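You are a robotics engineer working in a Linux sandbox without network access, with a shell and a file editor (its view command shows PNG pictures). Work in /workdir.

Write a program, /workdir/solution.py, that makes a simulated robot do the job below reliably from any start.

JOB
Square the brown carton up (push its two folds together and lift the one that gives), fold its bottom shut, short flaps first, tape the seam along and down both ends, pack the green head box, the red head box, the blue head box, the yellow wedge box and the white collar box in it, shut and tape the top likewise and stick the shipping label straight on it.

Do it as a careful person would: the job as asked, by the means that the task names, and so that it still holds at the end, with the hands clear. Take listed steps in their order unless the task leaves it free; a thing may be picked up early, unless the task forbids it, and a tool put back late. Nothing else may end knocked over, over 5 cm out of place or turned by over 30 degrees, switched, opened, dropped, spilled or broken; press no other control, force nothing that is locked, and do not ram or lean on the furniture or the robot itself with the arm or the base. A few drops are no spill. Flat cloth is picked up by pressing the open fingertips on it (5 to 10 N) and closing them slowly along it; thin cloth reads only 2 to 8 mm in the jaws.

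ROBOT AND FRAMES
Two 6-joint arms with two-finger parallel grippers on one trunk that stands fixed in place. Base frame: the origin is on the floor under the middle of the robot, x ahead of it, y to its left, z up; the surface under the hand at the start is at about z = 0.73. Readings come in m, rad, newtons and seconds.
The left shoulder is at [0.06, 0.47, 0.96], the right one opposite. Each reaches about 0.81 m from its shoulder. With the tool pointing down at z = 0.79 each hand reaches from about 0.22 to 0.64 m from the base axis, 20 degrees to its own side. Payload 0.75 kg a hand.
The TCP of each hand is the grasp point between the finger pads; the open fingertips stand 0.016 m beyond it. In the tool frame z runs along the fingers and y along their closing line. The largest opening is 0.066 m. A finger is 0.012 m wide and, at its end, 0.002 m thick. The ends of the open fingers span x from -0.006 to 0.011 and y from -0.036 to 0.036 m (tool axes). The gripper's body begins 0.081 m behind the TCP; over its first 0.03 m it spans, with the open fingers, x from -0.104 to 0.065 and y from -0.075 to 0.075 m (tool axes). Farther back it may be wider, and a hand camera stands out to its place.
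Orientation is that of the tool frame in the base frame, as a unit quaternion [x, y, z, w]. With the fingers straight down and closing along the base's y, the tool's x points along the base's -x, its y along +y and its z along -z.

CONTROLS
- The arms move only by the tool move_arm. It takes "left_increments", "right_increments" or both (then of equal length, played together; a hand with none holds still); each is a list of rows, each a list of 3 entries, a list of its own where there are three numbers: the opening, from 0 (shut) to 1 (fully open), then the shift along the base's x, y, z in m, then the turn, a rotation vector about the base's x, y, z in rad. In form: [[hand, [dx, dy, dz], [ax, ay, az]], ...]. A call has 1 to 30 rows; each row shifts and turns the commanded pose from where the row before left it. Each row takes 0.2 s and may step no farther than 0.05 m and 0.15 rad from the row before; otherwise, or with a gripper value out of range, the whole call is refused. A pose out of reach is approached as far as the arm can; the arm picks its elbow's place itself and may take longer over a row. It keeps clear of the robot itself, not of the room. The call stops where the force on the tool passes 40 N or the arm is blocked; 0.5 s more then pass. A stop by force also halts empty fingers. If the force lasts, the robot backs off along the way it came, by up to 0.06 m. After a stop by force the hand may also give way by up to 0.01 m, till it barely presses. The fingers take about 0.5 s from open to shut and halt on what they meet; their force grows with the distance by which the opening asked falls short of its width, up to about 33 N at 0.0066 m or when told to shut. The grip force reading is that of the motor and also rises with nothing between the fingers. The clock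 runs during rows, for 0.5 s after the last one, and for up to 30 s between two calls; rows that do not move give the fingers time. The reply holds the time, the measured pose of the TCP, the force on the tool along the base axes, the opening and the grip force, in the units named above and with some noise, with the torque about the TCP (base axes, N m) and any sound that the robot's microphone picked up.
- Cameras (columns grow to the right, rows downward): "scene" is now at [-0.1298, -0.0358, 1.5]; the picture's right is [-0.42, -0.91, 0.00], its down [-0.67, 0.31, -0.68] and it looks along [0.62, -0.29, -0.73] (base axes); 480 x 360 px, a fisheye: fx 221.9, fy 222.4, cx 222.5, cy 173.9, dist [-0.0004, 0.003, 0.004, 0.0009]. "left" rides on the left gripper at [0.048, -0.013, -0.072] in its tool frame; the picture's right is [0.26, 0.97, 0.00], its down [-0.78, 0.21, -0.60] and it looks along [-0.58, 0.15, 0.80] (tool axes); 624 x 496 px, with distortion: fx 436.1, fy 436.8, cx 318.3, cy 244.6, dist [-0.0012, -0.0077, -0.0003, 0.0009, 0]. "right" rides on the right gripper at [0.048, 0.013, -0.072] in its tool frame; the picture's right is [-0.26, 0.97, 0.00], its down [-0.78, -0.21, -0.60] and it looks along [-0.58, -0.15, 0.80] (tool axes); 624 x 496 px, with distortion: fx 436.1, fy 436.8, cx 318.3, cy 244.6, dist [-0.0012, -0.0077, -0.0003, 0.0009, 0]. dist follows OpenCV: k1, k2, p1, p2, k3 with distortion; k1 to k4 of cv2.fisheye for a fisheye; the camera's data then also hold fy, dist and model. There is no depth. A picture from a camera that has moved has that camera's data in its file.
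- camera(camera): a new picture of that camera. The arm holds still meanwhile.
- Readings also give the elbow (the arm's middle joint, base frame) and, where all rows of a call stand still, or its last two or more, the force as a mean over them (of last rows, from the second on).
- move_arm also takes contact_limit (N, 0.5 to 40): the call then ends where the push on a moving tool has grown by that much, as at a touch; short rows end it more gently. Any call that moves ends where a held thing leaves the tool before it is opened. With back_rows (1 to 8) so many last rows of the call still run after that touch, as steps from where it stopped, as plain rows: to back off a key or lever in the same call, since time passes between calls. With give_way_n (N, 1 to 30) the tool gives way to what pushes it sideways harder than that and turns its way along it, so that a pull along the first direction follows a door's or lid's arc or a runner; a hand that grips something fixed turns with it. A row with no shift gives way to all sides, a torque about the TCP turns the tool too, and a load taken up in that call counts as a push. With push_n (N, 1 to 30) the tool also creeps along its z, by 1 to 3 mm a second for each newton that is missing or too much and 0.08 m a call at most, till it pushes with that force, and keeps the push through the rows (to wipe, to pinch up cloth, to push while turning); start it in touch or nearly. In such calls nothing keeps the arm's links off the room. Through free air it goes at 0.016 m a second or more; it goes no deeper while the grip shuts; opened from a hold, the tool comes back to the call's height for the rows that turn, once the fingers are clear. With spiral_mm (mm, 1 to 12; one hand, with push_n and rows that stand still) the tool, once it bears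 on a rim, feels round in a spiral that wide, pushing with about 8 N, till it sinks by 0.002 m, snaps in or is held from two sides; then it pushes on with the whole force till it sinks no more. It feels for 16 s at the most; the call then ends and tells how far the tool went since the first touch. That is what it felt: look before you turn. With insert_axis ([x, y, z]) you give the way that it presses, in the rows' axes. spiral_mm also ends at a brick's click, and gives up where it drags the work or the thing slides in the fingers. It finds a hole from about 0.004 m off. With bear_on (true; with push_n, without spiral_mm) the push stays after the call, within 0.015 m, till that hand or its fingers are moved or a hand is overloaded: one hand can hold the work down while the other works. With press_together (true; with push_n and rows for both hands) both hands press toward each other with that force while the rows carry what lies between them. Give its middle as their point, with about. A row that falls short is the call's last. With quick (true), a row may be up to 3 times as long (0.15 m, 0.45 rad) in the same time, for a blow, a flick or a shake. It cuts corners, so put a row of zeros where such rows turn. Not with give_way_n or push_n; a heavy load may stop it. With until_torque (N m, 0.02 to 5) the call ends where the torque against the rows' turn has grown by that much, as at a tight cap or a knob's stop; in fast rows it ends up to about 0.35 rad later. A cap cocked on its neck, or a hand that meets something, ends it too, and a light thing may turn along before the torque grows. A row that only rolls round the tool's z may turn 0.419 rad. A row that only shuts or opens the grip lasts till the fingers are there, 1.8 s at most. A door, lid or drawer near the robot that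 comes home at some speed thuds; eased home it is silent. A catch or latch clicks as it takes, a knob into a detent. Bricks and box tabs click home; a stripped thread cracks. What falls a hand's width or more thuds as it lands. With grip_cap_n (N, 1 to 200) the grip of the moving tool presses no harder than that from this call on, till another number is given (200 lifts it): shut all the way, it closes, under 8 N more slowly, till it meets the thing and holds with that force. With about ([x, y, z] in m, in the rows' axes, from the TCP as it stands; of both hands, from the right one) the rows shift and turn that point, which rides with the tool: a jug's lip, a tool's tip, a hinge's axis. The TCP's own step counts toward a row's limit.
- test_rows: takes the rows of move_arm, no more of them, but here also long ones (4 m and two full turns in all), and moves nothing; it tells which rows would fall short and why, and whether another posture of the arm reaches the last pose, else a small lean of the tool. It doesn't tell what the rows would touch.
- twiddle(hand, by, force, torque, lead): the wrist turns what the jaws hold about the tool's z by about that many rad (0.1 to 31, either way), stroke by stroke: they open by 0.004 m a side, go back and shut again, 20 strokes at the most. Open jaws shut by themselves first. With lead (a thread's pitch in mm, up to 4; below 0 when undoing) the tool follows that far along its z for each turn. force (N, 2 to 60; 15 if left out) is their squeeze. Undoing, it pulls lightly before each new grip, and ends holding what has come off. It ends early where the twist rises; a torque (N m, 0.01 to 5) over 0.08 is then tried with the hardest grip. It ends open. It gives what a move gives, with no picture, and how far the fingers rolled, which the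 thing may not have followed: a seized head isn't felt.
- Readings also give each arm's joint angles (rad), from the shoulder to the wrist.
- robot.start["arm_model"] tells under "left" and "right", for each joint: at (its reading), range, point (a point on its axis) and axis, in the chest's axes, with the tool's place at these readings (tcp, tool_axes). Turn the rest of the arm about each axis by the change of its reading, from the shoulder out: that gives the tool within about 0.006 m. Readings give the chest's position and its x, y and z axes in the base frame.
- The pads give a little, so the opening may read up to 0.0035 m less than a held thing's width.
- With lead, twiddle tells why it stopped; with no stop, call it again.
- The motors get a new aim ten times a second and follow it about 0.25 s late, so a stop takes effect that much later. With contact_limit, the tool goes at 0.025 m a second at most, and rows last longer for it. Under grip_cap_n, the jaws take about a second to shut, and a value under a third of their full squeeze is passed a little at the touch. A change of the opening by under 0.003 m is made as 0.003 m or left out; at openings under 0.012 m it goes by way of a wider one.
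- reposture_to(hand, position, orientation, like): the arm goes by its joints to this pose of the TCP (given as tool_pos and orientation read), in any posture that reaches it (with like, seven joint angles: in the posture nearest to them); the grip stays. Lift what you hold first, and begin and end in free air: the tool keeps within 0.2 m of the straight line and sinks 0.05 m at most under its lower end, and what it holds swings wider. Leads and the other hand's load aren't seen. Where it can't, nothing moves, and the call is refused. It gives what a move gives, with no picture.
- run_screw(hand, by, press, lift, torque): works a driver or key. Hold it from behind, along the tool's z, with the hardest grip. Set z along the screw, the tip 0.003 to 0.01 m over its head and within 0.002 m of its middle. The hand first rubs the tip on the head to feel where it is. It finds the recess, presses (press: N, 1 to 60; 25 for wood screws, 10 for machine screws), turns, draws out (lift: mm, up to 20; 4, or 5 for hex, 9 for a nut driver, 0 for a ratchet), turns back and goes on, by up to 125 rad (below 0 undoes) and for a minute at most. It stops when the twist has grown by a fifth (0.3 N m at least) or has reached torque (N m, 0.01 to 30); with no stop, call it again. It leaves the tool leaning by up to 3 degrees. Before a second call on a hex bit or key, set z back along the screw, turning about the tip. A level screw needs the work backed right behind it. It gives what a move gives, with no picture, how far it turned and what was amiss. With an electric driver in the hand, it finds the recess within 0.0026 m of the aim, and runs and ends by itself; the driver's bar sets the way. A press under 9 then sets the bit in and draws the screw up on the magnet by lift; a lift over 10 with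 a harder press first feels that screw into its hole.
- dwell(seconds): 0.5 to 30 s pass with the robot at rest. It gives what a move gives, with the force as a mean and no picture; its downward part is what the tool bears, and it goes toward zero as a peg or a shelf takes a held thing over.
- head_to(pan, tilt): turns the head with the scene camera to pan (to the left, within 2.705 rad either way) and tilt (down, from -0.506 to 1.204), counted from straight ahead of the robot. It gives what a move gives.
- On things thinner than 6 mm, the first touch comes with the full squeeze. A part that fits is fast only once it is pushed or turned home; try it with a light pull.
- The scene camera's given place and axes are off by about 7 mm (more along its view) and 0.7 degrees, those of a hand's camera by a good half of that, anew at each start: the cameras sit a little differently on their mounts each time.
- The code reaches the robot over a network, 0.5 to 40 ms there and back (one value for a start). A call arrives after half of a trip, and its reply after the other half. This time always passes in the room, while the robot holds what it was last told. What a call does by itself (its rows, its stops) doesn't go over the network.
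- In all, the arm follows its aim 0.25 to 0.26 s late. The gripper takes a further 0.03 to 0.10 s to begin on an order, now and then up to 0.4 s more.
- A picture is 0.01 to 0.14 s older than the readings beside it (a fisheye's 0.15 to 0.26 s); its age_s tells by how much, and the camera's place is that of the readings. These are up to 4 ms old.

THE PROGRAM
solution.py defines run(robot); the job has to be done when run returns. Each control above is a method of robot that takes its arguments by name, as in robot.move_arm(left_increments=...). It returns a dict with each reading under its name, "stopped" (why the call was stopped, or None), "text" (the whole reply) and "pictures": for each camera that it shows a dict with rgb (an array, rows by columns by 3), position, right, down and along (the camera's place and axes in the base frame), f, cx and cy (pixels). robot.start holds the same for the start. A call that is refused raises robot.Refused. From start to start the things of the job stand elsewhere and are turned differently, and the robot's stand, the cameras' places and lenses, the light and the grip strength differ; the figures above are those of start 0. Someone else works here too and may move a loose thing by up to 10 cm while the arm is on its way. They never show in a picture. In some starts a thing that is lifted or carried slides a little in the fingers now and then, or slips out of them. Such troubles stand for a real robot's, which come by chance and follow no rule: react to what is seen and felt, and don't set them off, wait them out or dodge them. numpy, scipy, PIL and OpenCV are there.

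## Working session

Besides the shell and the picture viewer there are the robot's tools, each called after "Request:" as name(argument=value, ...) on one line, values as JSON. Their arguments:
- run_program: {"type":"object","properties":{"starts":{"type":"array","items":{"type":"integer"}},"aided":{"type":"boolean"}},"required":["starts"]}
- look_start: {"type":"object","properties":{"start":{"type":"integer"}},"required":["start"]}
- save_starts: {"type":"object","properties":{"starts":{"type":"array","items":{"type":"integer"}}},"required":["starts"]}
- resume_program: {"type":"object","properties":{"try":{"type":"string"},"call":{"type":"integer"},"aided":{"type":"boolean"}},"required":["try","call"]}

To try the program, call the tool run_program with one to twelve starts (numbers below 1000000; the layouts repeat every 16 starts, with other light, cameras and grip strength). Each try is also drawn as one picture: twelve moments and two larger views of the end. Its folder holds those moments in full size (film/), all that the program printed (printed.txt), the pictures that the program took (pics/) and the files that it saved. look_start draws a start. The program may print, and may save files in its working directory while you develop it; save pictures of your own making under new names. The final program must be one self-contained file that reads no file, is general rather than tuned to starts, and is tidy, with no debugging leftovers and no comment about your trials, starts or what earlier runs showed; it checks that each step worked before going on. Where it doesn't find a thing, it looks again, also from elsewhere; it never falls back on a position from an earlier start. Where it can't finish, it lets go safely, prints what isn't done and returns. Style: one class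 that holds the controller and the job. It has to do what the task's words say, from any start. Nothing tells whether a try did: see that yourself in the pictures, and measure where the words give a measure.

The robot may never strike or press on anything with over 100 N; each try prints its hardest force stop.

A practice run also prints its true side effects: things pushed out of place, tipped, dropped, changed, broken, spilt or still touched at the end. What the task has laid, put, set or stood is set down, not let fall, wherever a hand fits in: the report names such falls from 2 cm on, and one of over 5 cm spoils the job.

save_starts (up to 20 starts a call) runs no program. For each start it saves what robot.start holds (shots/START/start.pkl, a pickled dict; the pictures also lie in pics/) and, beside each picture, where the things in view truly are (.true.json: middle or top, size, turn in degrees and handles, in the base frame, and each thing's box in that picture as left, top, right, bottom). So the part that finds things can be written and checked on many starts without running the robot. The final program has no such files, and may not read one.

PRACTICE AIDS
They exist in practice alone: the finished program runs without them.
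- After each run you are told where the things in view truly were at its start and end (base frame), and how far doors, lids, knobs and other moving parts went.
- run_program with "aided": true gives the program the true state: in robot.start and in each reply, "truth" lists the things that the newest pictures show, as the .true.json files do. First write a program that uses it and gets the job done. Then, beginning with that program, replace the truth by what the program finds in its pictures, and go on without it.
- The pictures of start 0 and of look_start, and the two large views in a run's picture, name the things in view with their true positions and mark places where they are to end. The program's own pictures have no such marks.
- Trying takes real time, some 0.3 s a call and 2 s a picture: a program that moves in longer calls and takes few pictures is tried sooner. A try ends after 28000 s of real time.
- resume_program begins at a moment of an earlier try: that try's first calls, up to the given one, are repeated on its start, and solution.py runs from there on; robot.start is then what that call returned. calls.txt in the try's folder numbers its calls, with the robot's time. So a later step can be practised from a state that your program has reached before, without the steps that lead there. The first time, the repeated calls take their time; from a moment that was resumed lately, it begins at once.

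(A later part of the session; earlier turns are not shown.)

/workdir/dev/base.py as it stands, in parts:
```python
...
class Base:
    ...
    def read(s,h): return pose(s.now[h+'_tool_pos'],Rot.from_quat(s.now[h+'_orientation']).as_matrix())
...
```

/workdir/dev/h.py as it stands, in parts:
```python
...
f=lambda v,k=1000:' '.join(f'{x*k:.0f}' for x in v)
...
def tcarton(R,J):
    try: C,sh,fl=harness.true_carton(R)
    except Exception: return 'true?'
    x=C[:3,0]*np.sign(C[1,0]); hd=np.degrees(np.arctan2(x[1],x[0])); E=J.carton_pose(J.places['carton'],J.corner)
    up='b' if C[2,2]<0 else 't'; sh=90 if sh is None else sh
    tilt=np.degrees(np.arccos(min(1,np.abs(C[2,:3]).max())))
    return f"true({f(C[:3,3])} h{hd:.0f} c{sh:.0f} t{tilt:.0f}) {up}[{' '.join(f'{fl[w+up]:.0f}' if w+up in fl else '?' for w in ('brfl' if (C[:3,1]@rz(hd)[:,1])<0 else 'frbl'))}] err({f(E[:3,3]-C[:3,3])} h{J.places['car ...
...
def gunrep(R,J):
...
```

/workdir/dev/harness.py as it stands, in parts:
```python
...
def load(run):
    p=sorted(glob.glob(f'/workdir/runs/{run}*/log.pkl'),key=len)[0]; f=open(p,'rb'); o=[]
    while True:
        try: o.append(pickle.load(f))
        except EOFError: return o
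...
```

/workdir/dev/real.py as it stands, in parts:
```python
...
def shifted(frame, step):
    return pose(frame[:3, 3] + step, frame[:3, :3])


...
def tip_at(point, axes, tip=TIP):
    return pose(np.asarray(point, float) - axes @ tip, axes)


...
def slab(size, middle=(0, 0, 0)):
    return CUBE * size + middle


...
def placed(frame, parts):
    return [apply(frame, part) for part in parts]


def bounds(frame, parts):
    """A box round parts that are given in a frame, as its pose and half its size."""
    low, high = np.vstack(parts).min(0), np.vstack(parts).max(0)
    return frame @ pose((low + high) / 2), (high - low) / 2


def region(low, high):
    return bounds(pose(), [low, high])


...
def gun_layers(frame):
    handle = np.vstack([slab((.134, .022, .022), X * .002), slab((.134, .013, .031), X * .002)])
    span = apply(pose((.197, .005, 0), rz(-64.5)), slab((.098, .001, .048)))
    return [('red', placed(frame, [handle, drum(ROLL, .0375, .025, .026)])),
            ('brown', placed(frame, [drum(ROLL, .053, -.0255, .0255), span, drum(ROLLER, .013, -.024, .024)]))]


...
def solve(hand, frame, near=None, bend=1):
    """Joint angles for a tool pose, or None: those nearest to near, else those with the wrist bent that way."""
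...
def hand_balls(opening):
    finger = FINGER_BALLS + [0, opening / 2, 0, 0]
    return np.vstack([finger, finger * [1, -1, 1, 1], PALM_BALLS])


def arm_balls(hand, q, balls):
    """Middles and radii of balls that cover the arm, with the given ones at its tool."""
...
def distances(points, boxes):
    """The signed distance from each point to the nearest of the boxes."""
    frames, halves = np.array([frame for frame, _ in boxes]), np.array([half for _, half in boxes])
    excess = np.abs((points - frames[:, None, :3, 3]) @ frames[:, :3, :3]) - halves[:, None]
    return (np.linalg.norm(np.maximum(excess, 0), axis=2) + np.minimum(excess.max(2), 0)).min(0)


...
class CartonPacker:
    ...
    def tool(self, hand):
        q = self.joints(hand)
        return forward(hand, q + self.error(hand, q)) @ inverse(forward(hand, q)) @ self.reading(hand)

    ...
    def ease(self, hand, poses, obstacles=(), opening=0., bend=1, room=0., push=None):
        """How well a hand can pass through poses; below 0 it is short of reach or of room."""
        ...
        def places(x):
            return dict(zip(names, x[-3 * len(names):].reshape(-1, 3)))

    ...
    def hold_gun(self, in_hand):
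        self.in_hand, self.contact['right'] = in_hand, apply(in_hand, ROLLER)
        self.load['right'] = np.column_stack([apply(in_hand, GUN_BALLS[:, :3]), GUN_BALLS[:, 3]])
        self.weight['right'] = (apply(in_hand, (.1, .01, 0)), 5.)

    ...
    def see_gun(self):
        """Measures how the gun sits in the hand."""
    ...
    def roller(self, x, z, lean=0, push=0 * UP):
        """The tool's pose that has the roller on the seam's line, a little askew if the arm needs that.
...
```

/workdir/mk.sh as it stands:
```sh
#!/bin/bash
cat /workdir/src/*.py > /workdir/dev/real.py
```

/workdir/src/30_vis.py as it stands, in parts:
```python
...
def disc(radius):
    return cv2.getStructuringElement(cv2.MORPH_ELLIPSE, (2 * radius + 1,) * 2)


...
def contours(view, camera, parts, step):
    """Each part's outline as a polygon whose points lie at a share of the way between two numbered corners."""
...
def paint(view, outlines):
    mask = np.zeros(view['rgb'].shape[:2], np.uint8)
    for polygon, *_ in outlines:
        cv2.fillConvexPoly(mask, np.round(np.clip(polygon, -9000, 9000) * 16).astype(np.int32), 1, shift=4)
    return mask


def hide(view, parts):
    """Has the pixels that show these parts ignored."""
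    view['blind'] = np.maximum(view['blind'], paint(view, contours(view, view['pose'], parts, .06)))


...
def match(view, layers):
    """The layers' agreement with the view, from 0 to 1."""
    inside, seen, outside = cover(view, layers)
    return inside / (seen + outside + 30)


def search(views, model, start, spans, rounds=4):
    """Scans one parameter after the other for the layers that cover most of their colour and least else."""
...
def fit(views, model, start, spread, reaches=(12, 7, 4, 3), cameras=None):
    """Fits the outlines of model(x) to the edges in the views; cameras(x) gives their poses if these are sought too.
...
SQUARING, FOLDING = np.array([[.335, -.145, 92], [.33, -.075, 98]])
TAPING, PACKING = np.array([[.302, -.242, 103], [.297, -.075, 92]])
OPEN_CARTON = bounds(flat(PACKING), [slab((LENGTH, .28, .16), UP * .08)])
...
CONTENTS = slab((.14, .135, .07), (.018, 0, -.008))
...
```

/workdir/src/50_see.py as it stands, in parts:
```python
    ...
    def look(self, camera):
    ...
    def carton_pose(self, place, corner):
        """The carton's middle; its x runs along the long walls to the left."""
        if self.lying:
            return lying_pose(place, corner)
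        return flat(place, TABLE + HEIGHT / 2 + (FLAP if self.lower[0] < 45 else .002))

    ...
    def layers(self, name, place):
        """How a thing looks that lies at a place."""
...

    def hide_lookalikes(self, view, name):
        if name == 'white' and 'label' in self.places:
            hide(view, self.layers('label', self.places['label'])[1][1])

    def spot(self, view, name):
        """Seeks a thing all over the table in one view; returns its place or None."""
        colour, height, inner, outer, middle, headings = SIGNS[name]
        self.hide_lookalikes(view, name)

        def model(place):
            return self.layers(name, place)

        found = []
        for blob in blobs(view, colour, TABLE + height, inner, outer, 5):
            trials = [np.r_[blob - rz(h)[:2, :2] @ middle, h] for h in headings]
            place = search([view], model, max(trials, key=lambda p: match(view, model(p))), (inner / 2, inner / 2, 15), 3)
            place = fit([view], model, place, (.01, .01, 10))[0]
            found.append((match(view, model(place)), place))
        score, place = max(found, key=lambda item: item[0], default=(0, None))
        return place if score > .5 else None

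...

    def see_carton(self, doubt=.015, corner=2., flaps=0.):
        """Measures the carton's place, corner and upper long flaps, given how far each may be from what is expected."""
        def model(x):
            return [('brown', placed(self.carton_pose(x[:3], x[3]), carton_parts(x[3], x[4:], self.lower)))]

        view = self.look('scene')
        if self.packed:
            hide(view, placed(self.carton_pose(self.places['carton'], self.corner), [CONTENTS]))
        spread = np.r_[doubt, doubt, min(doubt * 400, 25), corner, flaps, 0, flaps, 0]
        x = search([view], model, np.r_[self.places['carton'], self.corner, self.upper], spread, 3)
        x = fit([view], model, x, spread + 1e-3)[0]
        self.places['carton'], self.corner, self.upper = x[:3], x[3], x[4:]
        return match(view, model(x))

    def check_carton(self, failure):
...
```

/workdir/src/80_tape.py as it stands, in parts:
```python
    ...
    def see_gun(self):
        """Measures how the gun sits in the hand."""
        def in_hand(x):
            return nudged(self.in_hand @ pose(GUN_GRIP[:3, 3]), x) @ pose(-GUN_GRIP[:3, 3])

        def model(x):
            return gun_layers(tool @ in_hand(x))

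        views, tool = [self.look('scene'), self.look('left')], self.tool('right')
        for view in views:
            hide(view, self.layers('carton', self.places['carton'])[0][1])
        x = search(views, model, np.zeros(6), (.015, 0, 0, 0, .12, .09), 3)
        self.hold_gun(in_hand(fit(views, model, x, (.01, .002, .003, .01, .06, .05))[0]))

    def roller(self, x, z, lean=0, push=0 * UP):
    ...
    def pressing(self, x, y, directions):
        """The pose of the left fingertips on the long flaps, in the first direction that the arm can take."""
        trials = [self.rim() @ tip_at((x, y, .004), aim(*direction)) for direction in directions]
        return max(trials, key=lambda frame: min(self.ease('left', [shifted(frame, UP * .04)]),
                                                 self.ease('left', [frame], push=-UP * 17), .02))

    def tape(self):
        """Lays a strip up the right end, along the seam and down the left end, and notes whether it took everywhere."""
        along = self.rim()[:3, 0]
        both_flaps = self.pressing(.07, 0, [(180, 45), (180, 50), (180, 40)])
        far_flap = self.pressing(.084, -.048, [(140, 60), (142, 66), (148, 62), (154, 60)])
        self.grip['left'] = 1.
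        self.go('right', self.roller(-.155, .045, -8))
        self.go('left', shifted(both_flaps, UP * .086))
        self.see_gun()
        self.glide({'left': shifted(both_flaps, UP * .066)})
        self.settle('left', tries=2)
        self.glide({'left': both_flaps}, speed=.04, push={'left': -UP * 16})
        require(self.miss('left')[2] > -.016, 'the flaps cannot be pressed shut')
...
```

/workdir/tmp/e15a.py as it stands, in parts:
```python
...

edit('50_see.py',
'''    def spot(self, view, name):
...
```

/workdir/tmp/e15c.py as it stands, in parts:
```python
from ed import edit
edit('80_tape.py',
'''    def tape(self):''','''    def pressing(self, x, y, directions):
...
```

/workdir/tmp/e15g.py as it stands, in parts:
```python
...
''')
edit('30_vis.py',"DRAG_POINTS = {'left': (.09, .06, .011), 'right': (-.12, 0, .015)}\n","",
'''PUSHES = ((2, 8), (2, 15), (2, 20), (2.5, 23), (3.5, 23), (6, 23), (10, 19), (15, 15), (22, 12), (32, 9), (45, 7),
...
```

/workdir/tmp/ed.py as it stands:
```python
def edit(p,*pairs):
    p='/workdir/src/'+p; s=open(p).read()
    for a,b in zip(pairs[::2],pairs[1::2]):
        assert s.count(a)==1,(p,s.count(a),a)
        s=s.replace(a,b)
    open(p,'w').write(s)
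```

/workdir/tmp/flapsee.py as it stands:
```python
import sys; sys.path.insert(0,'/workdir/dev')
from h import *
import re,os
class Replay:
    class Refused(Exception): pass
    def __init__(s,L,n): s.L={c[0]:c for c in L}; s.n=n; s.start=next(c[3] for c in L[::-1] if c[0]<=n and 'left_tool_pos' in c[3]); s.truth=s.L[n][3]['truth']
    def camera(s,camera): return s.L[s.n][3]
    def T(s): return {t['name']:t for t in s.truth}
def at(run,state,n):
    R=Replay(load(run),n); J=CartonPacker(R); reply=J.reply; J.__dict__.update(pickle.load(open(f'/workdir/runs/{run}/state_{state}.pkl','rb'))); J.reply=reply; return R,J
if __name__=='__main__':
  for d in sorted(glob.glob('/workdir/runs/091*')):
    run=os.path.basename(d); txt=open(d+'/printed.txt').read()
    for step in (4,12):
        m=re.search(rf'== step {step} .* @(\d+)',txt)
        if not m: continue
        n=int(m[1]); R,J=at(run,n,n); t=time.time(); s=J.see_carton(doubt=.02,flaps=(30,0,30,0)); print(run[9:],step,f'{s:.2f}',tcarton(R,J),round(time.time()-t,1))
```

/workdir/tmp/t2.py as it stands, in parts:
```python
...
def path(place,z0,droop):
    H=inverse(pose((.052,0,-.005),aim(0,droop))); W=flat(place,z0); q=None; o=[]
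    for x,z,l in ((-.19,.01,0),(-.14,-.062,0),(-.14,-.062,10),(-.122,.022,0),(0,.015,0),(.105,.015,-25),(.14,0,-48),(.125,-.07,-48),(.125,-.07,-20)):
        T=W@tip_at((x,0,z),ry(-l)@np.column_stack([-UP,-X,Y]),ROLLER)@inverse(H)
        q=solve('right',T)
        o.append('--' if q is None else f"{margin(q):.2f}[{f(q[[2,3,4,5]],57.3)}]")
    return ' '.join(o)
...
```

View /workdir/tmp/a.png

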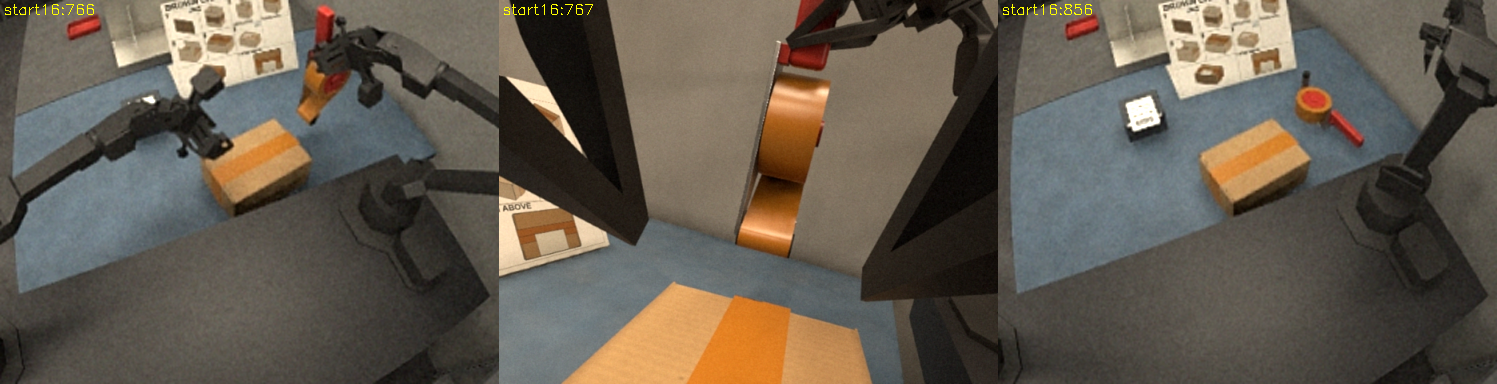

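```bash
cd /workdir; sed -n 1,132p src/10_geom.py | grep -v '^$' | sed -n 1,100p; grep -v '^$' src/20_kin.py | sed -n 1,115p
```

```text
# Geometry.
def unit(v):
    return np.asarray(v, float) / np.linalg.norm(v)
def cos(degrees):
    return math.cos(math.radians(degrees))
def sin(degrees):
    return math.sin(math.radians(degrees))
def rx(a):
    return np.array([[1, 0, 0], [0, cos(a), -sin(a)], [0, sin(a), cos(a)]])
def ry(a):
    return np.array([[cos(a), 0, sin(a)], [0, 1, 0], [-sin(a), 0, cos(a)]])
def rz(a):
    return np.array([[cos(a), -sin(a), 0], [sin(a), cos(a), 0], [0, 0, 1]])
def rotvec(matrix):
    return Rotation.from_matrix(matrix).as_rotvec()
def rotation(vector):
    return cv2.Rodrigues(np.array(vector, float))[0]
def wrap(angle, period=360):
    return (angle + period / 2) % period - period / 2
def pose(position=(0, 0, 0), axes=None):
    frame = np.eye(4)
    frame[:3, 3] = position
    if axes is not None:
        frame[:3, :3] = axes
    return frame
def turned(axes):
    return pose(axes=axes)
def flat(place, height=TABLE):
    """The pose of a place on the table, given as x, y and heading."""
    return pose([place[0], place[1], height], rz(place[2]))
def bearing(vector):
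    return math.degrees(math.atan2(vector[1], vector[0]))
def inverse(frame):
    return pose(-frame[:3, :3].T @ frame[:3, 3], frame[:3, :3].T)
def apply(frame, points):
    return np.asarray(points, float) @ frame[:3, :3].T + frame[:3, 3]
def shifted(frame, step):
    return pose(frame[:3, 3] + step, frame[:3, :3])
def nudged(frame, twist):
    return frame @ pose(twist[:3], rotation(twist[3:]))
def difference(a, b):
    """The shift and the rotation vector from pose a to pose b."""
    return np.r_[b[:3, 3] - a[:3, 3], rotvec(b[:3, :3] @ a[:3, :3].T)]
def moved(frame, twist):
    return pose(frame[:3, 3] + twist[:3], rotation(twist[3:]) @ frame[:3, :3])
def blend(a, b, share):
    return moved(a, difference(a, b) * share)
def aim(toward, tilt=0, roll=0):
    """Tool axes: straight down, leaned by tilt to point toward a heading, then rolled."""
    return rz(toward) @ ry(180 - tilt) @ rz(roll)
def tip_at(point, axes, tip=TIP):
    return pose(np.asarray(point, float) - axes @ tip, axes)
def eye_at(hand, point, distance, axes):
    """The tool pose from which that hand's camera looks at a point."""
    place, along = LENS[hand]
    return tip_at(point, axes, place + distance * unit(along))
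# Shapes are lists of convex parts, each an array of its corners.
CUBE = np.array([[x, y, z] for x in (-.5, .5) for y in (-.5, .5) for z in (-.5, .5)])
def slab(size, middle=(0, 0, 0)):
    return CUBE * size + middle
def drum(middle, radius, low, high):
    return np.array([[radius * cos(a), radius * sin(a), z] for a in range(0, 360, 15) for z in (low, high)]) + middle
def placed(frame, parts):
    return [apply(frame, part) for part in parts]
def bounds(frame, parts):
    """A box round parts that are given in a frame, as its pose and half its size."""
    low, high = np.vstack(parts).min(0), np.vstack(parts).max(0)
    return frame @ pose((low + high) / 2), (high - low) / 2
def region(low, high):
    return bounds(pose(), [low, high])
# Kinematics.
def chain(hand, q):
    """The tool's pose, and a point on each joint's axis with its direction."""
    s, d = -SIDE[hand], np.degrees(q)
    waist = rz(s * d[0])
    elbow = SHOULDER[hand] + waist @ ry(d[1] + math.degrees(ELBOW_BEND))[:, 2] * UPPER_ARM
    forearm = waist @ ry(d[1] + d[2])
    wrist = elbow + forearm[:, 2] * FOREARM
    palm = forearm @ rz(s * d[3]) @ ry(d[4])
    points = np.array([SHOULDER[hand], SHOULDER[hand], elbow, elbow, wrist, wrist])
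    axes = np.array([s * UP, waist[:, 1], waist[:, 1], s * forearm[:, 2], palm[:, 1], s * palm[:, 2]])
    return pose(wrist + palm[:, 2] * TOOL, palm @ rz(s * d[5])), points, axes
def forward(hand, q):
    return chain(hand, q)[0]
def solve(hand, frame, near=None, bend=1):
    """Joint angles for a tool pose, or None: those nearest to near, else those with the wrist bent that way."""
    s, wrist = -SIDE[hand], frame[:3, 3] - frame[:3, 2] * TOOL - SHOULDER[hand]
    reach = np.linalg.norm(wrist)
    if not .05 < reach < UPPER_ARM + FOREARM - 1e-4:
        return None
    waist, pitch = math.atan2(wrist[1], wrist[0]), math.acos(wrist[2] / reach)
    upper = pitch - math.acos((UPPER_ARM ** 2 + reach ** 2 - FOREARM ** 2) / (2 * UPPER_ARM * reach))
    fore = pitch + math.acos((FOREARM ** 2 + reach ** 2 - UPPER_ARM ** 2) / (2 * FOREARM * reach))
    m = (rz(math.degrees(waist)) @ ry(math.degrees(fore))).T @ frame[:3, :3]
    found = []
    for b in (bend,) if near is None else (1, -1):
        q = np.array([s * waist, upper - ELBOW_BEND, fore - upper + ELBOW_BEND,
                      s * math.atan2(b * m[1, 2], b * m[0, 2]), b * math.acos(np.clip(m[2, 2], -1, 1)),
                      s * math.atan2(b * m[2, 1], -b * m[2, 0])])
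        if near is None:
            return q
        q[[3, 5]] += 2 * np.pi * np.round((near - q)[[3, 5]] / (2 * np.pi))
        found.append(q)
    return min(found, key=lambda q: np.abs(q - near).sum())
def margin(q):
    """How far the joints are from their limits and the elbow from being straight."""
    return -1. if q is None else min(np.min(q - LIMITS[:, 0]), np.min(LIMITS[:, 1] - q), q[2] - .55)
def gravity(hand, q):
    """The torque of the arm's own weight on each joint."""
    tool, points, axes = chain(hand, q)
    shoulder, elbow, wrist = points[::2]
    masses = ((.8, shoulder + .7 * (elbow - shoulder), 2), (.7, (elbow + wrist) / 2, 3),
              (1., wrist + .085 * tool[:3, 2] - .008 * tool[:3, 0], 6))
    torque = np.zeros(6)
    for mass, middle, joints in masses:
        arm = middle - points[:joints]
        torque[:joints] += 9.81 * mass * (arm[:, 0] * axes[:joints, 1] - arm[:, 1] * axes[:joints, 0])
    return torque
def hand_balls(opening):
    finger = FINGER_BALLS + [0, opening / 2, 0, 0]
    return np.vstack([finger, finger * [1, -1, 1, 1], PALM_BALLS])
def arm_balls(hand, q, balls):
    """Middles and radii of balls that cover the arm, with the given ones at its tool."""
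    tool, points, _ = chain(hand, q)
    shoulder, elbow, wrist = points[::2]
    shares = np.arange(6)[:, None] / 6
    middles = [apply(tool, balls[:, :3]), elbow + shares * (wrist - elbow), shoulder + shares[4:] * (elbow - shoulder)]
    return np.vstack(middles), np.r_[balls[:, 3], .055, .045, .04, .04, .04, .04, .05, .05]
def distances(points, boxes):
    """The signed distance from each point to the nearest of the boxes."""
    frames, halves = np.array([frame for frame, _ in boxes]), np.array([half for _, half in boxes])
    excess = np.abs((points - frames[:, None, :3, 3]) @ frames[:, :3, :3]) - halves[:, None]
    return (np.linalg.norm(np.maximum(excess, 0), axis=2) + np.minimum(excess.max(2), 0)).min(0)
def clearance(hand, q, opening, boxes):
    points, radii = arm_balls(hand, q, hand_balls(opening))
    return (distances(points, boxes) - radii).min()
def plan(start, goal, gap, room):
    """Joint-space waypoints whose gap to the surroundings is room, and near the ends as wide as they allow."""
    ends = ((start, gap(start)), (goal, gap(goal)))
    random = np.random.default_rng(0)
    def apart(a, b):
        return np.linalg.norm((a - b) * STRIDE, axis=-1)
    def free(a, b):
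        steps = np.linspace(a, b, int(apart(a, b) / .03) + 2)[1:]
        return all(gap(q) >= min(room, *(g - .002 + .08 * apart(q, end) for end, g in ends)) for q in steps)
    if free(start, goal):
        return [start, goal]
    trees = ([[start]], [[goal]])
    for attempt in range(2000):
        q = start + (goal - start) * random.random() + random.normal(size=6) * (.25 + attempt * .001) / STRIDE ** .5
        q = np.clip(q, LIMITS[:, 0] + .1, LIMITS[:, 1] - .1)
        if abs(q[4]) < .3 or q[4] * start[4] < 0 and q[4] * goal[4] < 0 or margin(q) < 0:
            continue
        halves = []
        for tree in trees:
            branch = tree[apart(np.array([b[-1] for b in tree]), q).argmin()]
            short = branch[-1] + (q - branch[-1]) * min(1, .15 / apart(branch[-1], q))
            if free(branch[-1], q):
                tree.append(branch + [q])
                halves.append(tree[-1])
            elif abs(short[4]) > .15 and free(branch[-1], short):
                tree.append(branch + [short])
        if len(halves) == 2:
            break
    else:
        return None
    way = halves[0] + halves[1][-2::-1]
    for _ in range(25):
        (i, u), (j, v) = (divmod(share, 1) for share in np.sort(random.random(2)) * (len(way) - 1))
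        i, j = int(i), int(j)
        a, b = way[i] + u * (way[i + 1] - way[i]), way[j] + v * (way[j + 1] - way[j])
        if i < j and min(abs(a[4]), abs(b[4])) > .15 and free(a, b):
            way = way[:i + 1] + [a, b] + way[j + 1:]
    kept = [0]
    while kept[-1] < len(way) - 1:
        i = kept[-1]
        kept.append(next((j for j in range(len(way) - 1, i + 1, -1) if free(way[i], way[j])), i + 1))
    return [way[i] for i in kept]
```

```bash
cd /workdir; cat > tmp/far.py <<'E'
import sys; sys.path.insert(0,'/workdir/dev'); sys.path.insert(0,'/workdir/tmp')
from flapsee import *
R,J=at('095_start16',763,767)
J.hold_gun(GUN_HELD)
END=[(.108,.016,0),(.122,.021,-18),(.133,.01,-38),(.136,-.006,-57),(.135,-.029,-57),(.15,-.042,-45)]
def gapto(frame,rs):
    q=solve('left',frame)
    if q is None: return -1
    p,r=arm_balls('left',q,hand_balls(0)); g=1
    for P,S in rs: g=min(g,(np.linalg.norm(p[:,None]-P,axis=2)-r[:,None]-S).min())
    return g
def rights():
    fr=[J.roller(*s) for s in END]; B=np.vstack([hand_balls(.022),J.load['right']])
    e=min(J.ease('right',[f],push=-J.rim()[:3,0]*(11 if i==4 else 0)) for i,f in enumerate(fr))
    e0=min(J.ease('right',[J.roller(*s,push=J.rim()[:3,0]*p)],push=J.rim()[:3,0]*p) for s,p in (((-.155,.045,-8),0),((-.144,-.045,-8),0),((-.126,-.039,-6),13)))
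    return e,e0,[arm_balls('right',solve('right',f),B) for f in fr if solve('right',f) is not None]
def le(frame): return min(J.ease('left',[shifted(frame,UP*.04)]),J.ease('left',[frame],push=-UP*17))
if __name__=='__main__':
  for pl in [(.302,-.242,103),(.306,-.263,101),(.302,-.225,103),(.302,-.21,103),(.31,-.25,97)]:
    J.places['carton']=np.array(pl); e,e0,rs=rights(); print(pl,'right ease',round(e,2),round(e0,2))
    for d in [(140,60),(142,66),(148,62),(154,60)]:
        fr=J.rim()@tip_at((.084,-.048,.004),aim(*d)); print('   ',d,round(le(fr),2),round(gapto(fr,rs)*1e3))
    res=[]
    for x,y,t,ti,ro in product((.06,.084,.098),(-.048,-.06),range(120,181,8),(45,52,60,68,75),(0,-30,30,-60,60,-90,90)):
        fr=J.rim()@tip_at((x,y,.004),aim(t,ti,ro)); e=le(fr)
        if e>.0:
            p,r=arm_balls('left',solve('left',fr),hand_balls(0)); box=[bounds(J.rim(),[slab((.22,.15,.096),-UP*.048)]),region((-1,-2,0),(2,2,TABLE))]
            c=(distances(p,box)-r)[[1,2,3,5,6,7]+list(range(8,len(p)))].min()
            res.append((round(gapto(fr,rs)*1e3),round(e,2),round(c*1e3),x,y,t,ti,ro))
    for yy in -.048,-.06: print('    best',[r for r in sorted(res)[::-1] if r[4]==yy and r[2]>0][:4])
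E
python3 tmp/far.py
```

```text
(0.302, -0.242, 103) right ease 0.28 0.03
    (140, 60) 0.06 1
    (142, 66) 0.07 1
    (148, 62) 0.16 -12
    (154, 60) 0.22 -22
    best [(10, np.float64(0.06), 4, 0.098, -0.048, 136, 60, -30), (10, np.float64(0.05), 1, 0.098, -0.048, 136, 60, -60), (10, np.float64(0.03), 4, 0.098, -0.048, 136, 68, 0), (10, np.float64(0.03), 1, 0.098, -0.048, 136, 68, -30)]
    best [(22, np.float64(0.01), 4, 0.098, -0.06, 136, 68, 0), (21, np.float64(0.03), 4, 0.098, -0.06, 136, 60, -30), (21, np.float64(0.02), 2, 0.098, -0.06, 136, 60, -60), (20, np.float64(0.04), 6, 0.098, -0.06, 136, 60, 0)]
(0.306, -0.263, 101) right ease 0.32 0.04
    (140, 60) -0.25 1
    (142, 66) -0.09 1
    (148, 62) 0.03 -12
    (154, 60) 0.11 -22
    best [(4, np.float64(0.03), 1, 0.098, -0.048, 144, 60, -60), (2, np.float64(0.01), 1, 0.098, -0.048, 144, 68, -30), (-1, np.float64(0.02), 4, 0.098, -0.048, 144, 68, 0), (-1, np.float64(0.02), 1, 0.098, -0.048, 144, 60, -90)]
    best [(10, np.float64(0.0), 4, 0.098, -0.06, 144, 60, -30), (6, np.float64(0.01), 6, 0.098, -0.06, 144, 60, 0), (5, np.float64(0.11), 2, 0.098, -0.06, 152, 60, -60), (4, np.float64(0.05), 1, 0.084, -0.06, 152, 60, -60)]
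(0.302, -0.225, 103) right ease 0.17 0.09
    (140, 60) 0.13 1
    (142, 66) 0.13 1
    (148, 62) 0.21 -12
    (154, 60) 0.26 -22
    best [(14, np.float64(0.05), 1, 0.084, -0.048, 136, 60, -60), (13, np.float64(0.03), 1, 0.084, -0.048, 136, 68, -30), (12, np.float64(0.06), 4, 0.084, -0.048, 136, 60, -30), (12, np.float64(0.04), 4, 0.084, -0.048, 136, 68, 0)]
    best [(25, np.float64(0.02), 2, 0.084, -0.06, 136, 60, -60), (24, np.float64(0.01), 4, 0.084, -0.06, 136, 68, 0), (23, np.float64(0.03), 4, 0.084, -0.06, 136, 60, -30), (23, np.float64(0.03), 1, 0.098, -0.06, 136, 75, 30)]
(0.302, -0.21, 103) right ease 0.04 0.15
    (140, 60) 0.17 3
    (142, 66) 0.17 3
    (148, 62) 0.25 -10
    (154, 60) 0.3 -20
    best [(14, np.float64(0.11), 1, 0.084, -0.048, 136, 60, -60), (13, np.float64(0.08), 1, 0.084, -0.048, 136, 68, -30), (13, np.float64(0.04), 1, 0.084, -0.048, 136, 75, 0), (12, np.float64(0.12), 4, 0.084, -0.048, 136, 60, -30)]
    best [(25, np.float64(0.08), 2, 0.084, -0.06, 136, 60, -60), (25, np.float64(0.02), 1, 0.084, -0.06, 136, 75, 0), (24, np.float64(0.06), 4, 0.084, -0.06, 136, 68, 0), (24, np.float64(0.05), 1, 0.084, -0.06, 136, 68, -30)]
(0.31, -0.25, 97) right ease 0.17 0.16
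    (140, 60) -1.0 -1000
    (142, 66) -0.28 1
    (148, 62) -0.02 -12
    (154, 60) 0.08 -22
    best [(-7, np.float64(0.09), 2, 0.098, -0.048, 152, 60, -60), (-8, np.float64(0.03), 1, 0.084, -0.048, 152, 60, -60), (-12, np.float64(0.02), 4, 0.084, -0.048, 152, 52, -60), (-13, np.float64(0.16), 1, 0.098, -0.048, 160, 68, -60)]
    best [(5, np.float64(0.06), 2, 0.098, -0.06, 152, 60, -60), (-1, np.float64(0.06), 5, 0.098, -0.06, 152, 52, -60), (-1, np.float64(0.06), 2, 0.098, -0.06, 152, 60, -90), (-1, np.float64(0.05), 1, 0.098, -0.06, 152, 68, -30)]
```

```bash
cd /workdir/tmp; python3 - <<'E'
from ed import edit
edit('50_see.py','''    def see_carton(self, doubt=.015, corner=2., flaps=0.):''','''    def see_carton(self, doubt=.015, corner=2., flaps=0., views=None):''',
'''        view = self.look('scene')
        if self.packed:
            hide(view, placed(self.carton_pose(self.places['carton'], self.corner), [CONTENTS]))
        spread = np.r_[doubt, doubt, min(doubt * 400, 25), corner, flaps, 0, flaps, 0]
        x = search([view], model, np.r_[self.places['carton'], self.corner, self.upper], spread, 3)
        x = fit([view], model, x, spread + 1e-3)[0]
        self.places['carton'], self.corner, self.upper = x[:3], x[3], x[4:]
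        return match(view, model(x))
''','''        views = views or [self.look('scene')]
        if self.packed:
            views = [hidden(view, placed(self.carton_pose(self.places['carton'], self.corner), [CONTENTS])) for view in views]
        if self.lower[0] > 45:  # the taped bottom keeps it square
            self.corner, corner = 90., 0.
        spread = np.r_[doubt, doubt, min(doubt * 400, 25), corner, flaps, 0, flaps, 0]
        x = search(views, model, np.r_[self.places['carton'], self.corner, self.upper], spread, 3)
        x = fit(views, model, x, spread + 1e-3)[0]
        self.places['carton'], self.corner, self.upper = x[:3], x[3], x[4:]
        return match(views[0], model(x))
''',
'''    def hide_lookalikes(self, view, name):
        if name == 'white' and 'label' in self.places:
            hide(view, self.layers('label', self.places['label'])[1][1])
''','''    def without_lookalikes(self, view, name):
        confusing = name == 'white' and 'label' in self.places
        return hidden(view, self.layers('label', self.places['label'])[1][1]) if confusing else view
''',
'''        self.hide_lookalikes(view, name)

''','''        view = self.without_lookalikes(view, name)

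''','''        self.hide_lookalikes(view, name)
        place''','''        view = self.without_lookalikes(view, name)
        place''')
edit('30_vis.py','''def hide(view, parts):
    """Has the pixels that show these parts ignored."""
    view['blind'] = np.maximum(view['blind'], paint(view, contours(view, view['pose'], parts, .06)))
''','''def hidden(view, parts, rim=0):
    """The view with the pixels that show these parts, and a rim round them, to be ignored."""
    mask = cv2.dilate(paint(view, contours(view, view['pose'], parts, .06)), disc(rim))
    return {**view, 'blind': np.maximum(view['blind'], mask)}
''')
edit('80_tape.py','''        """Measures how the gun sits in the hand."""''','''        """Measures how the gun sits in the hand, and in the same views where the carton stands."""''',
'''        views, tool = [self.look('scene'), self.look('left')], self.tool('right')
        for view in views:
            hide(view, self.layers('carton', self.places['carton'])[0][1])
        x = search(views, model, np.zeros(6), (.015, 0, 0, 0, .12, .09), 3)
''','''        views, tool = [self.look('scene'), self.look('left')], self.tool('right')
        gun = gun_layers(tool @ self.in_hand)[1][1]
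        self.see_carton(doubt=.012, corner=1, flaps=2 * (self.upper[0] < 80), views=[hidden(view, gun, 12) for view in views])
        views = [hidden(view, self.layers('carton', self.places['carton'])[0][1]) for view in views]
        x = search(views, model, np.zeros(6), (.015, 0, 0, 0, .12, .09), 3)
''')
E
grep -n "hide(\|hide_look" ../src/*.py; cat ../src/85_pack.py ../src/90_label.py
```

```text
    # Packing.

    def stowing(self, hand, name):
        """The poses by which a hand takes a box down into the carton."""
        _, lane, lean, under = LANES[name]
        rim, side = self.rim(), np.sign(lean)
        edge = side * BOXES[name][1] / 2
        end = (rim @ pose((HAND_LANE, lane - edge, under + .005 - HEIGHT), rx(lean))
               @ pose((0, edge, GRIP_HEIGHTS[name]), aim(90 + 90 * SIDE[hand], PACKING_TILT)))

        def over(height, tilt):
            return shifted(end, UP * (TABLE + height - end[2, 3]) - rim[:3, 1] * side * .015) @ turned(ry(-tilt))

        return [over(.205, 12), over(.13, 4), over(.08 + under, 0), shifted(end, UP * .012), end]

    def see_packed(self, hand, name):
        """Tells whether a box lies in the carton."""
        def model(place):
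            return box_layers(name, place, TABLE + .007 + under)

        left, lane, _, under = LANES[name]
        middle = apply(self.rim(), (left, lane, under + .035 - HEIGHT))
        self.grip[hand] = 1.
        self.go(hand, eye_at(hand, middle, .29, self.rim()[:3, :3] @ aim(90 + 90 * SIDE[hand], -5)), room=.015)
        view, place = self.look(hand), np.r_[middle[:2], self.places['carton'][2]]
        place = search([view], model, place, (.025, .025, 20))
        print('#packed', name, round(match(view, model(place)), 2), (apply(inverse(self.rim()), [*place[:2], 0])[:2] * 1000).round())
        return match(view, model(place)) > .5

    def pack(self, name):
        if name in self.packed:
            return
        for attempt in range(4):
            hand = self.pick(name, lambda place: self.packing_grips(name, place))
            if hand:
                break
            require(attempt < 3 and self.free_up(name), f'the {TITLES[name]} cannot be reached')
        above, *entry, end = self.stowing(hand, name)
        self.go(hand, above, room=.015)
        self.settle(hand, within=.003, tries=2)
        self.glide({hand: entry}, speed=.1)
        self.settle(hand, tries=2)
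        REP('low')
        self.glide({hand: shifted(end, -UP * .002)}, speed=.04)
        self.let_go(hand, BOXES[name][1] + .008)
        REP('open')
        self.glide({hand: [shifted(end, UP * .04), entry[0], above]}, speed=.1)
        require(self.see_packed(hand, name), f'the {TITLES[name]} is not to be seen in the carton')
        self.packed.append(name)

    # The label. Its x leads away from the loose end, which is pinched with the jaws one above the other.

    @staticmethod
    def pinches(label, yaw, roll, stops):
        """Tool poses for a label's pose; a stop tells how far back and up the pinch is, and how it is pitched."""
        return [label @ tip_at((-.04 - back, -.015 * sin(yaw), up), ry(pitch / cos(yaw)) @ aim(yaw, 90, roll))
                for back, up, pitch in stops]

    def label_ways(self, place, carton):
        """Ways to take the label and to lay it on a flap of the carton, the least oblique first."""
        top, standing = flat(carton, self.rim()[2, 3]), [self.outline('carton', carton)]
        others = self.obstacles('carton', 'label')
        for yaw, hand, pitch, roll in product((0, 10, -10, 20, -20, 30, -30, 40, -40), HANDS[::-1], (14, 20), (90, -90)):
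            taking = self.pinches(flat(place, TABLE + FEEDER[2]), yaw, roll, [(*stop, pitch) for stop in PEELING])
            if self.ease(hand, taking, others + standing, .03, room=.006) > .03:
                for turn, side in product((0, 180), (-1, 1)):
                    seat = pose(Y * side * .034, rz(turn))
                    laying = self.pinches(top @ seat, yaw, roll, LAYING)
                    if self.ease(hand, laying, others + [self.outline('label', place)], .01, room=.006) > .03:
                        yield hand, yaw, roll, taking, seat

    def make_way_for_label(self):
        """Pushes the carton aside if it keeps both hands from the label; returns a way to take that."""
        for _ in range(3):
            carton = self.places['carton']
            trials = [np.r_[apply(flat(carton), -X * shift)[:2], carton[2]] for shift in (0, .09, .12, .14)]
            ends = [apply(flat(trial), [(-LENGTH / 2, y, .03) for y in np.linspace(-WIDTH / 2, WIDTH / 2, 5)]) for trial in trials]
            ways = [next(self.label_ways(self.places['label'], trial), None)
                    if trial is trials[0] or distances(end, self.obstacles('carton')).min() > .015 else None
                    for trial, end in zip(trials, ends)]
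            require(any(ways), 'the label cannot be reached')
            best = min(range(4), key=lambda k: abs(ways[k][1]) + 25 * (k > 0) if ways[k] else 999)
            if best == 0:
                return ways[0]
            self.nudge(trials[best])
        raise RuntimeError('the carton could not be pushed out of the way')

    def see_label(self, seat):
        """How well the label is seen on the carton, and its shift and turn from its seat."""
        def model(x):
            return [('paper', placed(self.rim() @ seat @ flat(x, .002), [slab((*LABEL, .0002))]))]

        view = self.look('scene')
        x = search([view], model, np.zeros(3), (.02, .02, 15), 3)
        x = fit([view], model, x, (.01, .01, 10))[0]
        print('#label', round(match(view, model(x)), 2), (x * (1000, 1000, 1)).round(1))
        return match(view, model(x)), x

    def take_label(self):
        """Peels the label off the feeder and holds it over the carton; returns the hand."""
        for _ in range(4):
            self.park()
            self.seek('label')
            hand = self.make_way_for_label()[0]
            self.park(OTHER[hand])
            self.refind(self.peer(hand, apply(flat(self.places['label']), (-.02, 0, FEEDER[2])), .22), 'label')
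            ways = self.label_ways(self.places['label'], self.places['carton'])
            way = next((way for way in ways if way[0] == hand), None)
            if way is None:
                continue
            _, yaw, roll, (before, pinch, *peeling), seat = way
            print('#way', hand, yaw, roll, seat[1, 3], seat[0, 0])
            self.grip[hand] = .5
            self.go(hand, before, room=.012)
            self.settle(hand)
            self.glide({hand: pinch}, speed=.05)
            self.settle(hand, tries=2)
            self.jaws(hand, 0)
            if not self.move({hand: peeling}, speed=.04):
                self.held[hand] = 'label', yaw, roll, seat
                label = inverse(self.pinches(pose(), yaw, roll, [(0, 0, 0)])[0])
                self.load[hand] = np.array([[*apply(label, (x, y, -.006 - .2 * (x + .02))), .028]
                                            for x in (-.02, .03) for y in (-.02, .02)])
                self.go(hand, self.pinches(self.rim() @ seat, yaw, roll, LAYING)[0], room=.015)
                if match(self.look('scene'), self.layers('label', self.places['label'])[:1]) < .35:
                    return hand
            self.let_go(hand, JAW)
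        raise RuntimeError('the label could not be taken')

    def lay_label(self):
        """Lays the label on a top flap, and again if it is seen to lie askew."""
        hand = next((hand for hand in HANDS if self.held[hand]), None) or self.take_label()
        _, yaw, roll, seat = self.held[hand]
        aimed = self.rim() @ seat
        for attempt in range(3):
            above, *down, out = self.pinches(aimed, yaw, roll, LAYING)
            self.glide({hand: above})
            self.settle(hand, within=.003, tries=2)
            self.glide({hand: down}, speed=.04)
            REP('laid')
            score, off = self.see_label(seat)
            if score < .5 or attempt == 2 or np.linalg.norm(off / (.02, .008, 3)) < 1:
                break
            self.glide({hand: down[::-1] + [above]}, speed=.04)
            aimed = aimed @ inverse(flat(off, 0))
        self.glide({hand: shifted(down[-1], -UP * .007)}, speed=.03)
        self.let_go(hand, .008)
        self.seat = seat
        self.glide({hand: [shifted(blend(down[-1], out, .6), -UP * .007), out, shifted(out, UP * .06)]}, speed=.04)

    def stick_label(self):
        if self.seat is None:
            self.lay_label()
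        MARK('label laid')
        score, off = self.see_label(self.seat)
        require(score > .5, 'the label does not lie on the carton')
        label, hand = self.rim() @ self.seat @ flat(off, 0), 'right'

        def fingers(x, up=.001):
            return tip_at(apply(label, (x, 0, up)), aim(self.places['carton'][2], 10))

        self.park('left')
        self.grip[hand] = .04 / JAW
        self.go(hand, fingers(0, .04))
        for end in (.05, -.05):
            self.glide({hand: [fingers(0, .015), fingers(0)]}, speed=.06)
            self.glide({hand: fingers(0)}, push={hand: -UP * 9}, wait=2)
            self.glide({hand: fingers(end)}, speed=.025, push={hand: -UP * 9}, wait=2)
            REP('smoothed')
            self.glide({hand: fingers(end, .02)}, speed=.06)
        self.park()
        self.see_carton(doubt=.006)
        score, off = self.see_label(self.seat)
        require(score > .5 and abs(off[2]) < 8, 'the label does not lie straight on the carton')
```

```bash
cd /workdir; ./mk.sh; cat > tmp/seam.py <<'E'
import sys; sys.path.insert(0,'/workdir/dev'); sys.path.insert(0,'/workdir/tmp')
from flapsee import *
from multiprocessing import Pool
def one(a):
    run,st,n=a
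    R,J=at(run,st,n); R.camera=lambda camera:R.L[n-1 if camera=='scene' else n][3]
    R.truth=list({t['name']:t for k in (n-1,n) for t in R.L[k][3]['truth']}.values())
    before=tcarton(R,J); t=time.time(); J.see_gun()
    e=lambda s:re.search(r'err\([^)]*\)',s)[0] if 'err' in s else s
    return f"{run} {n} {e(before)} -> {e(tcarton(R,J))} [{f(J.upper,1)}] {re.search(r'est-true[^)]*',gunrep(R,J))[0]} {time.time()-t:.1f}"
jobs=[]
for d in sorted(glob.glob('/workdir/runs/09[15]*')):
    txt=open(d+'/printed.txt').read()
    for m in re.finditer(r'== gun @(\d+)[^=]*?\n(\d+) see gun',txt): jobs.append((os.path.basename(d),int(m[1]),int(m[2])))
with Pool(6) as p:
    for r in p.map(one,jobs): print(r)
E
nproc; python3 tmp/seam.py
```

```text
2
```

```bash
cd /workdir; cat > tmp/far2.py <<'E'
from far import *
J.offsets={h:np.zeros(6) for h in HANDS}
C=[(x,y,*d) for x,y in ((.09,-.051),) for d in [(132,60,-30),(136,60,-30),(136,68,0),(140,60,-45),(140,66,-20),(144,60,-55)]]
for pl in [(.302,y,h) for h in (100,103,106) for y in (-.215,-.23,-.245,-.26)]+[(x,-.23,103) for x in (.29,.315)]:
    J.places['carton']=np.array(pl); e,e0,rs=rights()
    o=[]
    for x,y,*d in C:
        fr=J.rim()@tip_at((x,y,.004),aim(*d)); o.append(f'{le(fr):5.2f}/{gapto(fr,rs)*1e3:.0f}')
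    bf=max(le(J.rim()@tip_at((.07,0,.004),aim(180,t))) for t in (45,50,40))
    print(pl,f'R {e:.2f} {e0:.2f} both {bf:.2f} |',*o)
E
cd tmp; python3 far2.py
```

```text
(0.302, -0.215, 100) R 0.04 0.22 both 0.23 | -0.02/15  0.06/14  0.03/15  0.11/9  0.09/12  0.16/5
(0.302, -0.23, 100) R 0.09 0.17 both 0.28 | -0.21/15 -0.01/14 -0.03/15  0.06/9  0.04/12  0.11/5
(0.302, -0.245, 100) R 0.24 0.11 both 0.27 | -1.00/-1000 -0.18/14 -0.12/15 -0.01/9 -0.02/12  0.06/5
(0.302, -0.26, 100) R 0.31 0.04 both 0.22 | -1.00/-1000 -1.00/-1000 -1.00/-1000 -0.18/9 -0.11/12 -0.02/5
(0.302, -0.215, 103) R 0.06 0.13 both 0.21 |  0.06/15  0.12/14  0.09/15  0.17/9  0.15/12  0.21/5
(0.302, -0.23, 103) R 0.23 0.07 both 0.25 | -0.00/15  0.07/14  0.04/15  0.12/9  0.11/12  0.17/5
(0.302, -0.245, 103) R 0.29 0.01 both 0.28 | -0.14/15  0.00/14 -0.02/15  0.07/9  0.05/12  0.12/5
(0.302, -0.26, 103) R 0.35 0.02 both 0.22 | -1.00/-1000 -0.13/14 -0.09/15 -0.00/9 -0.01/12  0.06/5
(0.302, -0.215, 106) R 0.20 0.04 both 0.20 |  0.13/15  0.18/14  0.15/15  0.22/9  0.20/12  0.26/5
(0.302, -0.23, 106) R 0.28 0.01 both 0.24 |  0.08/15  0.13/14  0.11/15  0.18/9  0.16/12  0.22/5
(0.302, -0.245, 106) R 0.34 0.03 both 0.28 |  0.01/15  0.08/14  0.06/15  0.13/9  0.11/12  0.17/5
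(0.302, -0.26, 106) R 0.40 0.02 both 0.22 | -0.10/15  0.01/14 -0.00/15  0.07/9  0.06/12  0.12/5
(0.29, -0.23, 103) R 0.23 0.12 both 0.24 |  0.04/15  0.11/14  0.08/15  0.15/9  0.14/12  0.20/5
(0.315, -0.23, 103) R 0.22 0.03 both 0.28 | -0.07/15  0.02/14  0.00/15  0.08/9  0.07/12  0.14/5
```

```bash
cd /workdir/tmp; python3 - <<'E'
from ed import edit
edit('80_tape.py',"far_flap = self.pressing(.084, -.048, [(140, 60), (142, 66), (148, 62), (154, 60)])","far_flap = self.pressing(.09, -.05, [(136, 60, -30), (140, 66, -20), (140, 60, -45), (144, 60, -55)])")
edit('30_vis.py',"[[.302, -.242, 103]","[[.302, -.23, 103]")
E
cd ..; ./mk.sh; sed -i 's/== gun @(\\d+)\[^=\]\*?\\n(\\d+) see gun/== gun @(\\d+).*\\n(?:[^=].*\\n)*?(\\d+) see gun/; s/Pool(6)/Pool(2)/' tmp/seam.py; python3 tmp/seam.py
```

```text
091_start19 204 err(-4 -3 -0 h-0) -> err(-2 -2 -0 h-1) [51 92 53 92] est-true(-2 4 1 1.6
091_start22 239 err(-6 -3 -0 h-0) -> err(-2 -4 -0 h-0) [52 92 52 92] est-true(-4 6 -1 1.2
091_start23 330 err(-3 -0 -0 h1) -> err(-2 -0 -0 h-0) [52 92 53 92] est-true(-2 3 -4 1.1
091_start25 337 err(-4 2 -0 h1) -> err(-10 4 -0 h1) [54 92 52 92] est-true(4 10 -1 1.6
091_start26 244 err(-1 3 -0 h0) -> err(-1 4 -0 h-0) [52 92 52 92] est-true(6 4 1 1.4
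091_start30 212 err(5 3 -0 h-0) -> err(4 3 -0 h-1) [52 92 54 92] est-true(-1 -6 -2 1.2
091_start4 277 err(-7 1 -0 h-0) -> err(-11 4 -0 h-1) [51 92 55 92] est-true(9 9 -6 0.9
091_start5 366 err(-1 -1 0 h0) -> err(-2 -1 0 h0) [52 92 49 92] est-true(-0 5 0 0.9
091_start8 286 err(1 3 -0 h-0) -> err(-0 3 -0 h-0) [52 92 52 92] est-true(5 1 2 1.0
091_start8 358 err(1 3 -0 h-0) -> err(-0 3 -0 h-0) [49 92 56 92] est-true(5 1 3 1.0
091_start8 634 err(-1 6 0 h1) -> err(0 2 0 h-1) [52 92 57 92] est-true(3 2 2 0.8
091_start8 680 err(1 13 0 h1) -> err(0 4 0 h0) [50 92 56 92] est-true(3 3 2 0.9
091_start8 718 err(2 22 0 h1) -> err(0 6 0 h0) [50 92 57 92] est-true(3 3 2 0.9
095_start16 197 err(-0 -0 -0 h0) -> err(-4 2 -0 h-0) [51 92 54 92] est-true(4 2 -3 0.9
095_start16 453 err(-9 -1 0 h6) -> err(-3 0 0 h2) [52 92 54 92] est-true(1 2 -4 0.8
095_start16 555 err(-0 -0 -0 h1) -> err(-3 -0 -0 h1) [90 90 90 90] est-true(1 4 -4 0.7
095_start16 659 err(-0 -1 -0 h1) -> err(-2 -0 -0 h1) [90 90 90 90] est-true(3 3 -4 0.6
095_start16 767 err(-0 -1 -0 h1) -> err(-3 -0 -0 h2) [90 90 90 90] est-true(2 3 -4 0.7
095_start16 871 err(-0 -1 -0 h0) -> err(-3 -0 -0 h2) [90 90 90 90] est-true(1 3 -4 0.7
```

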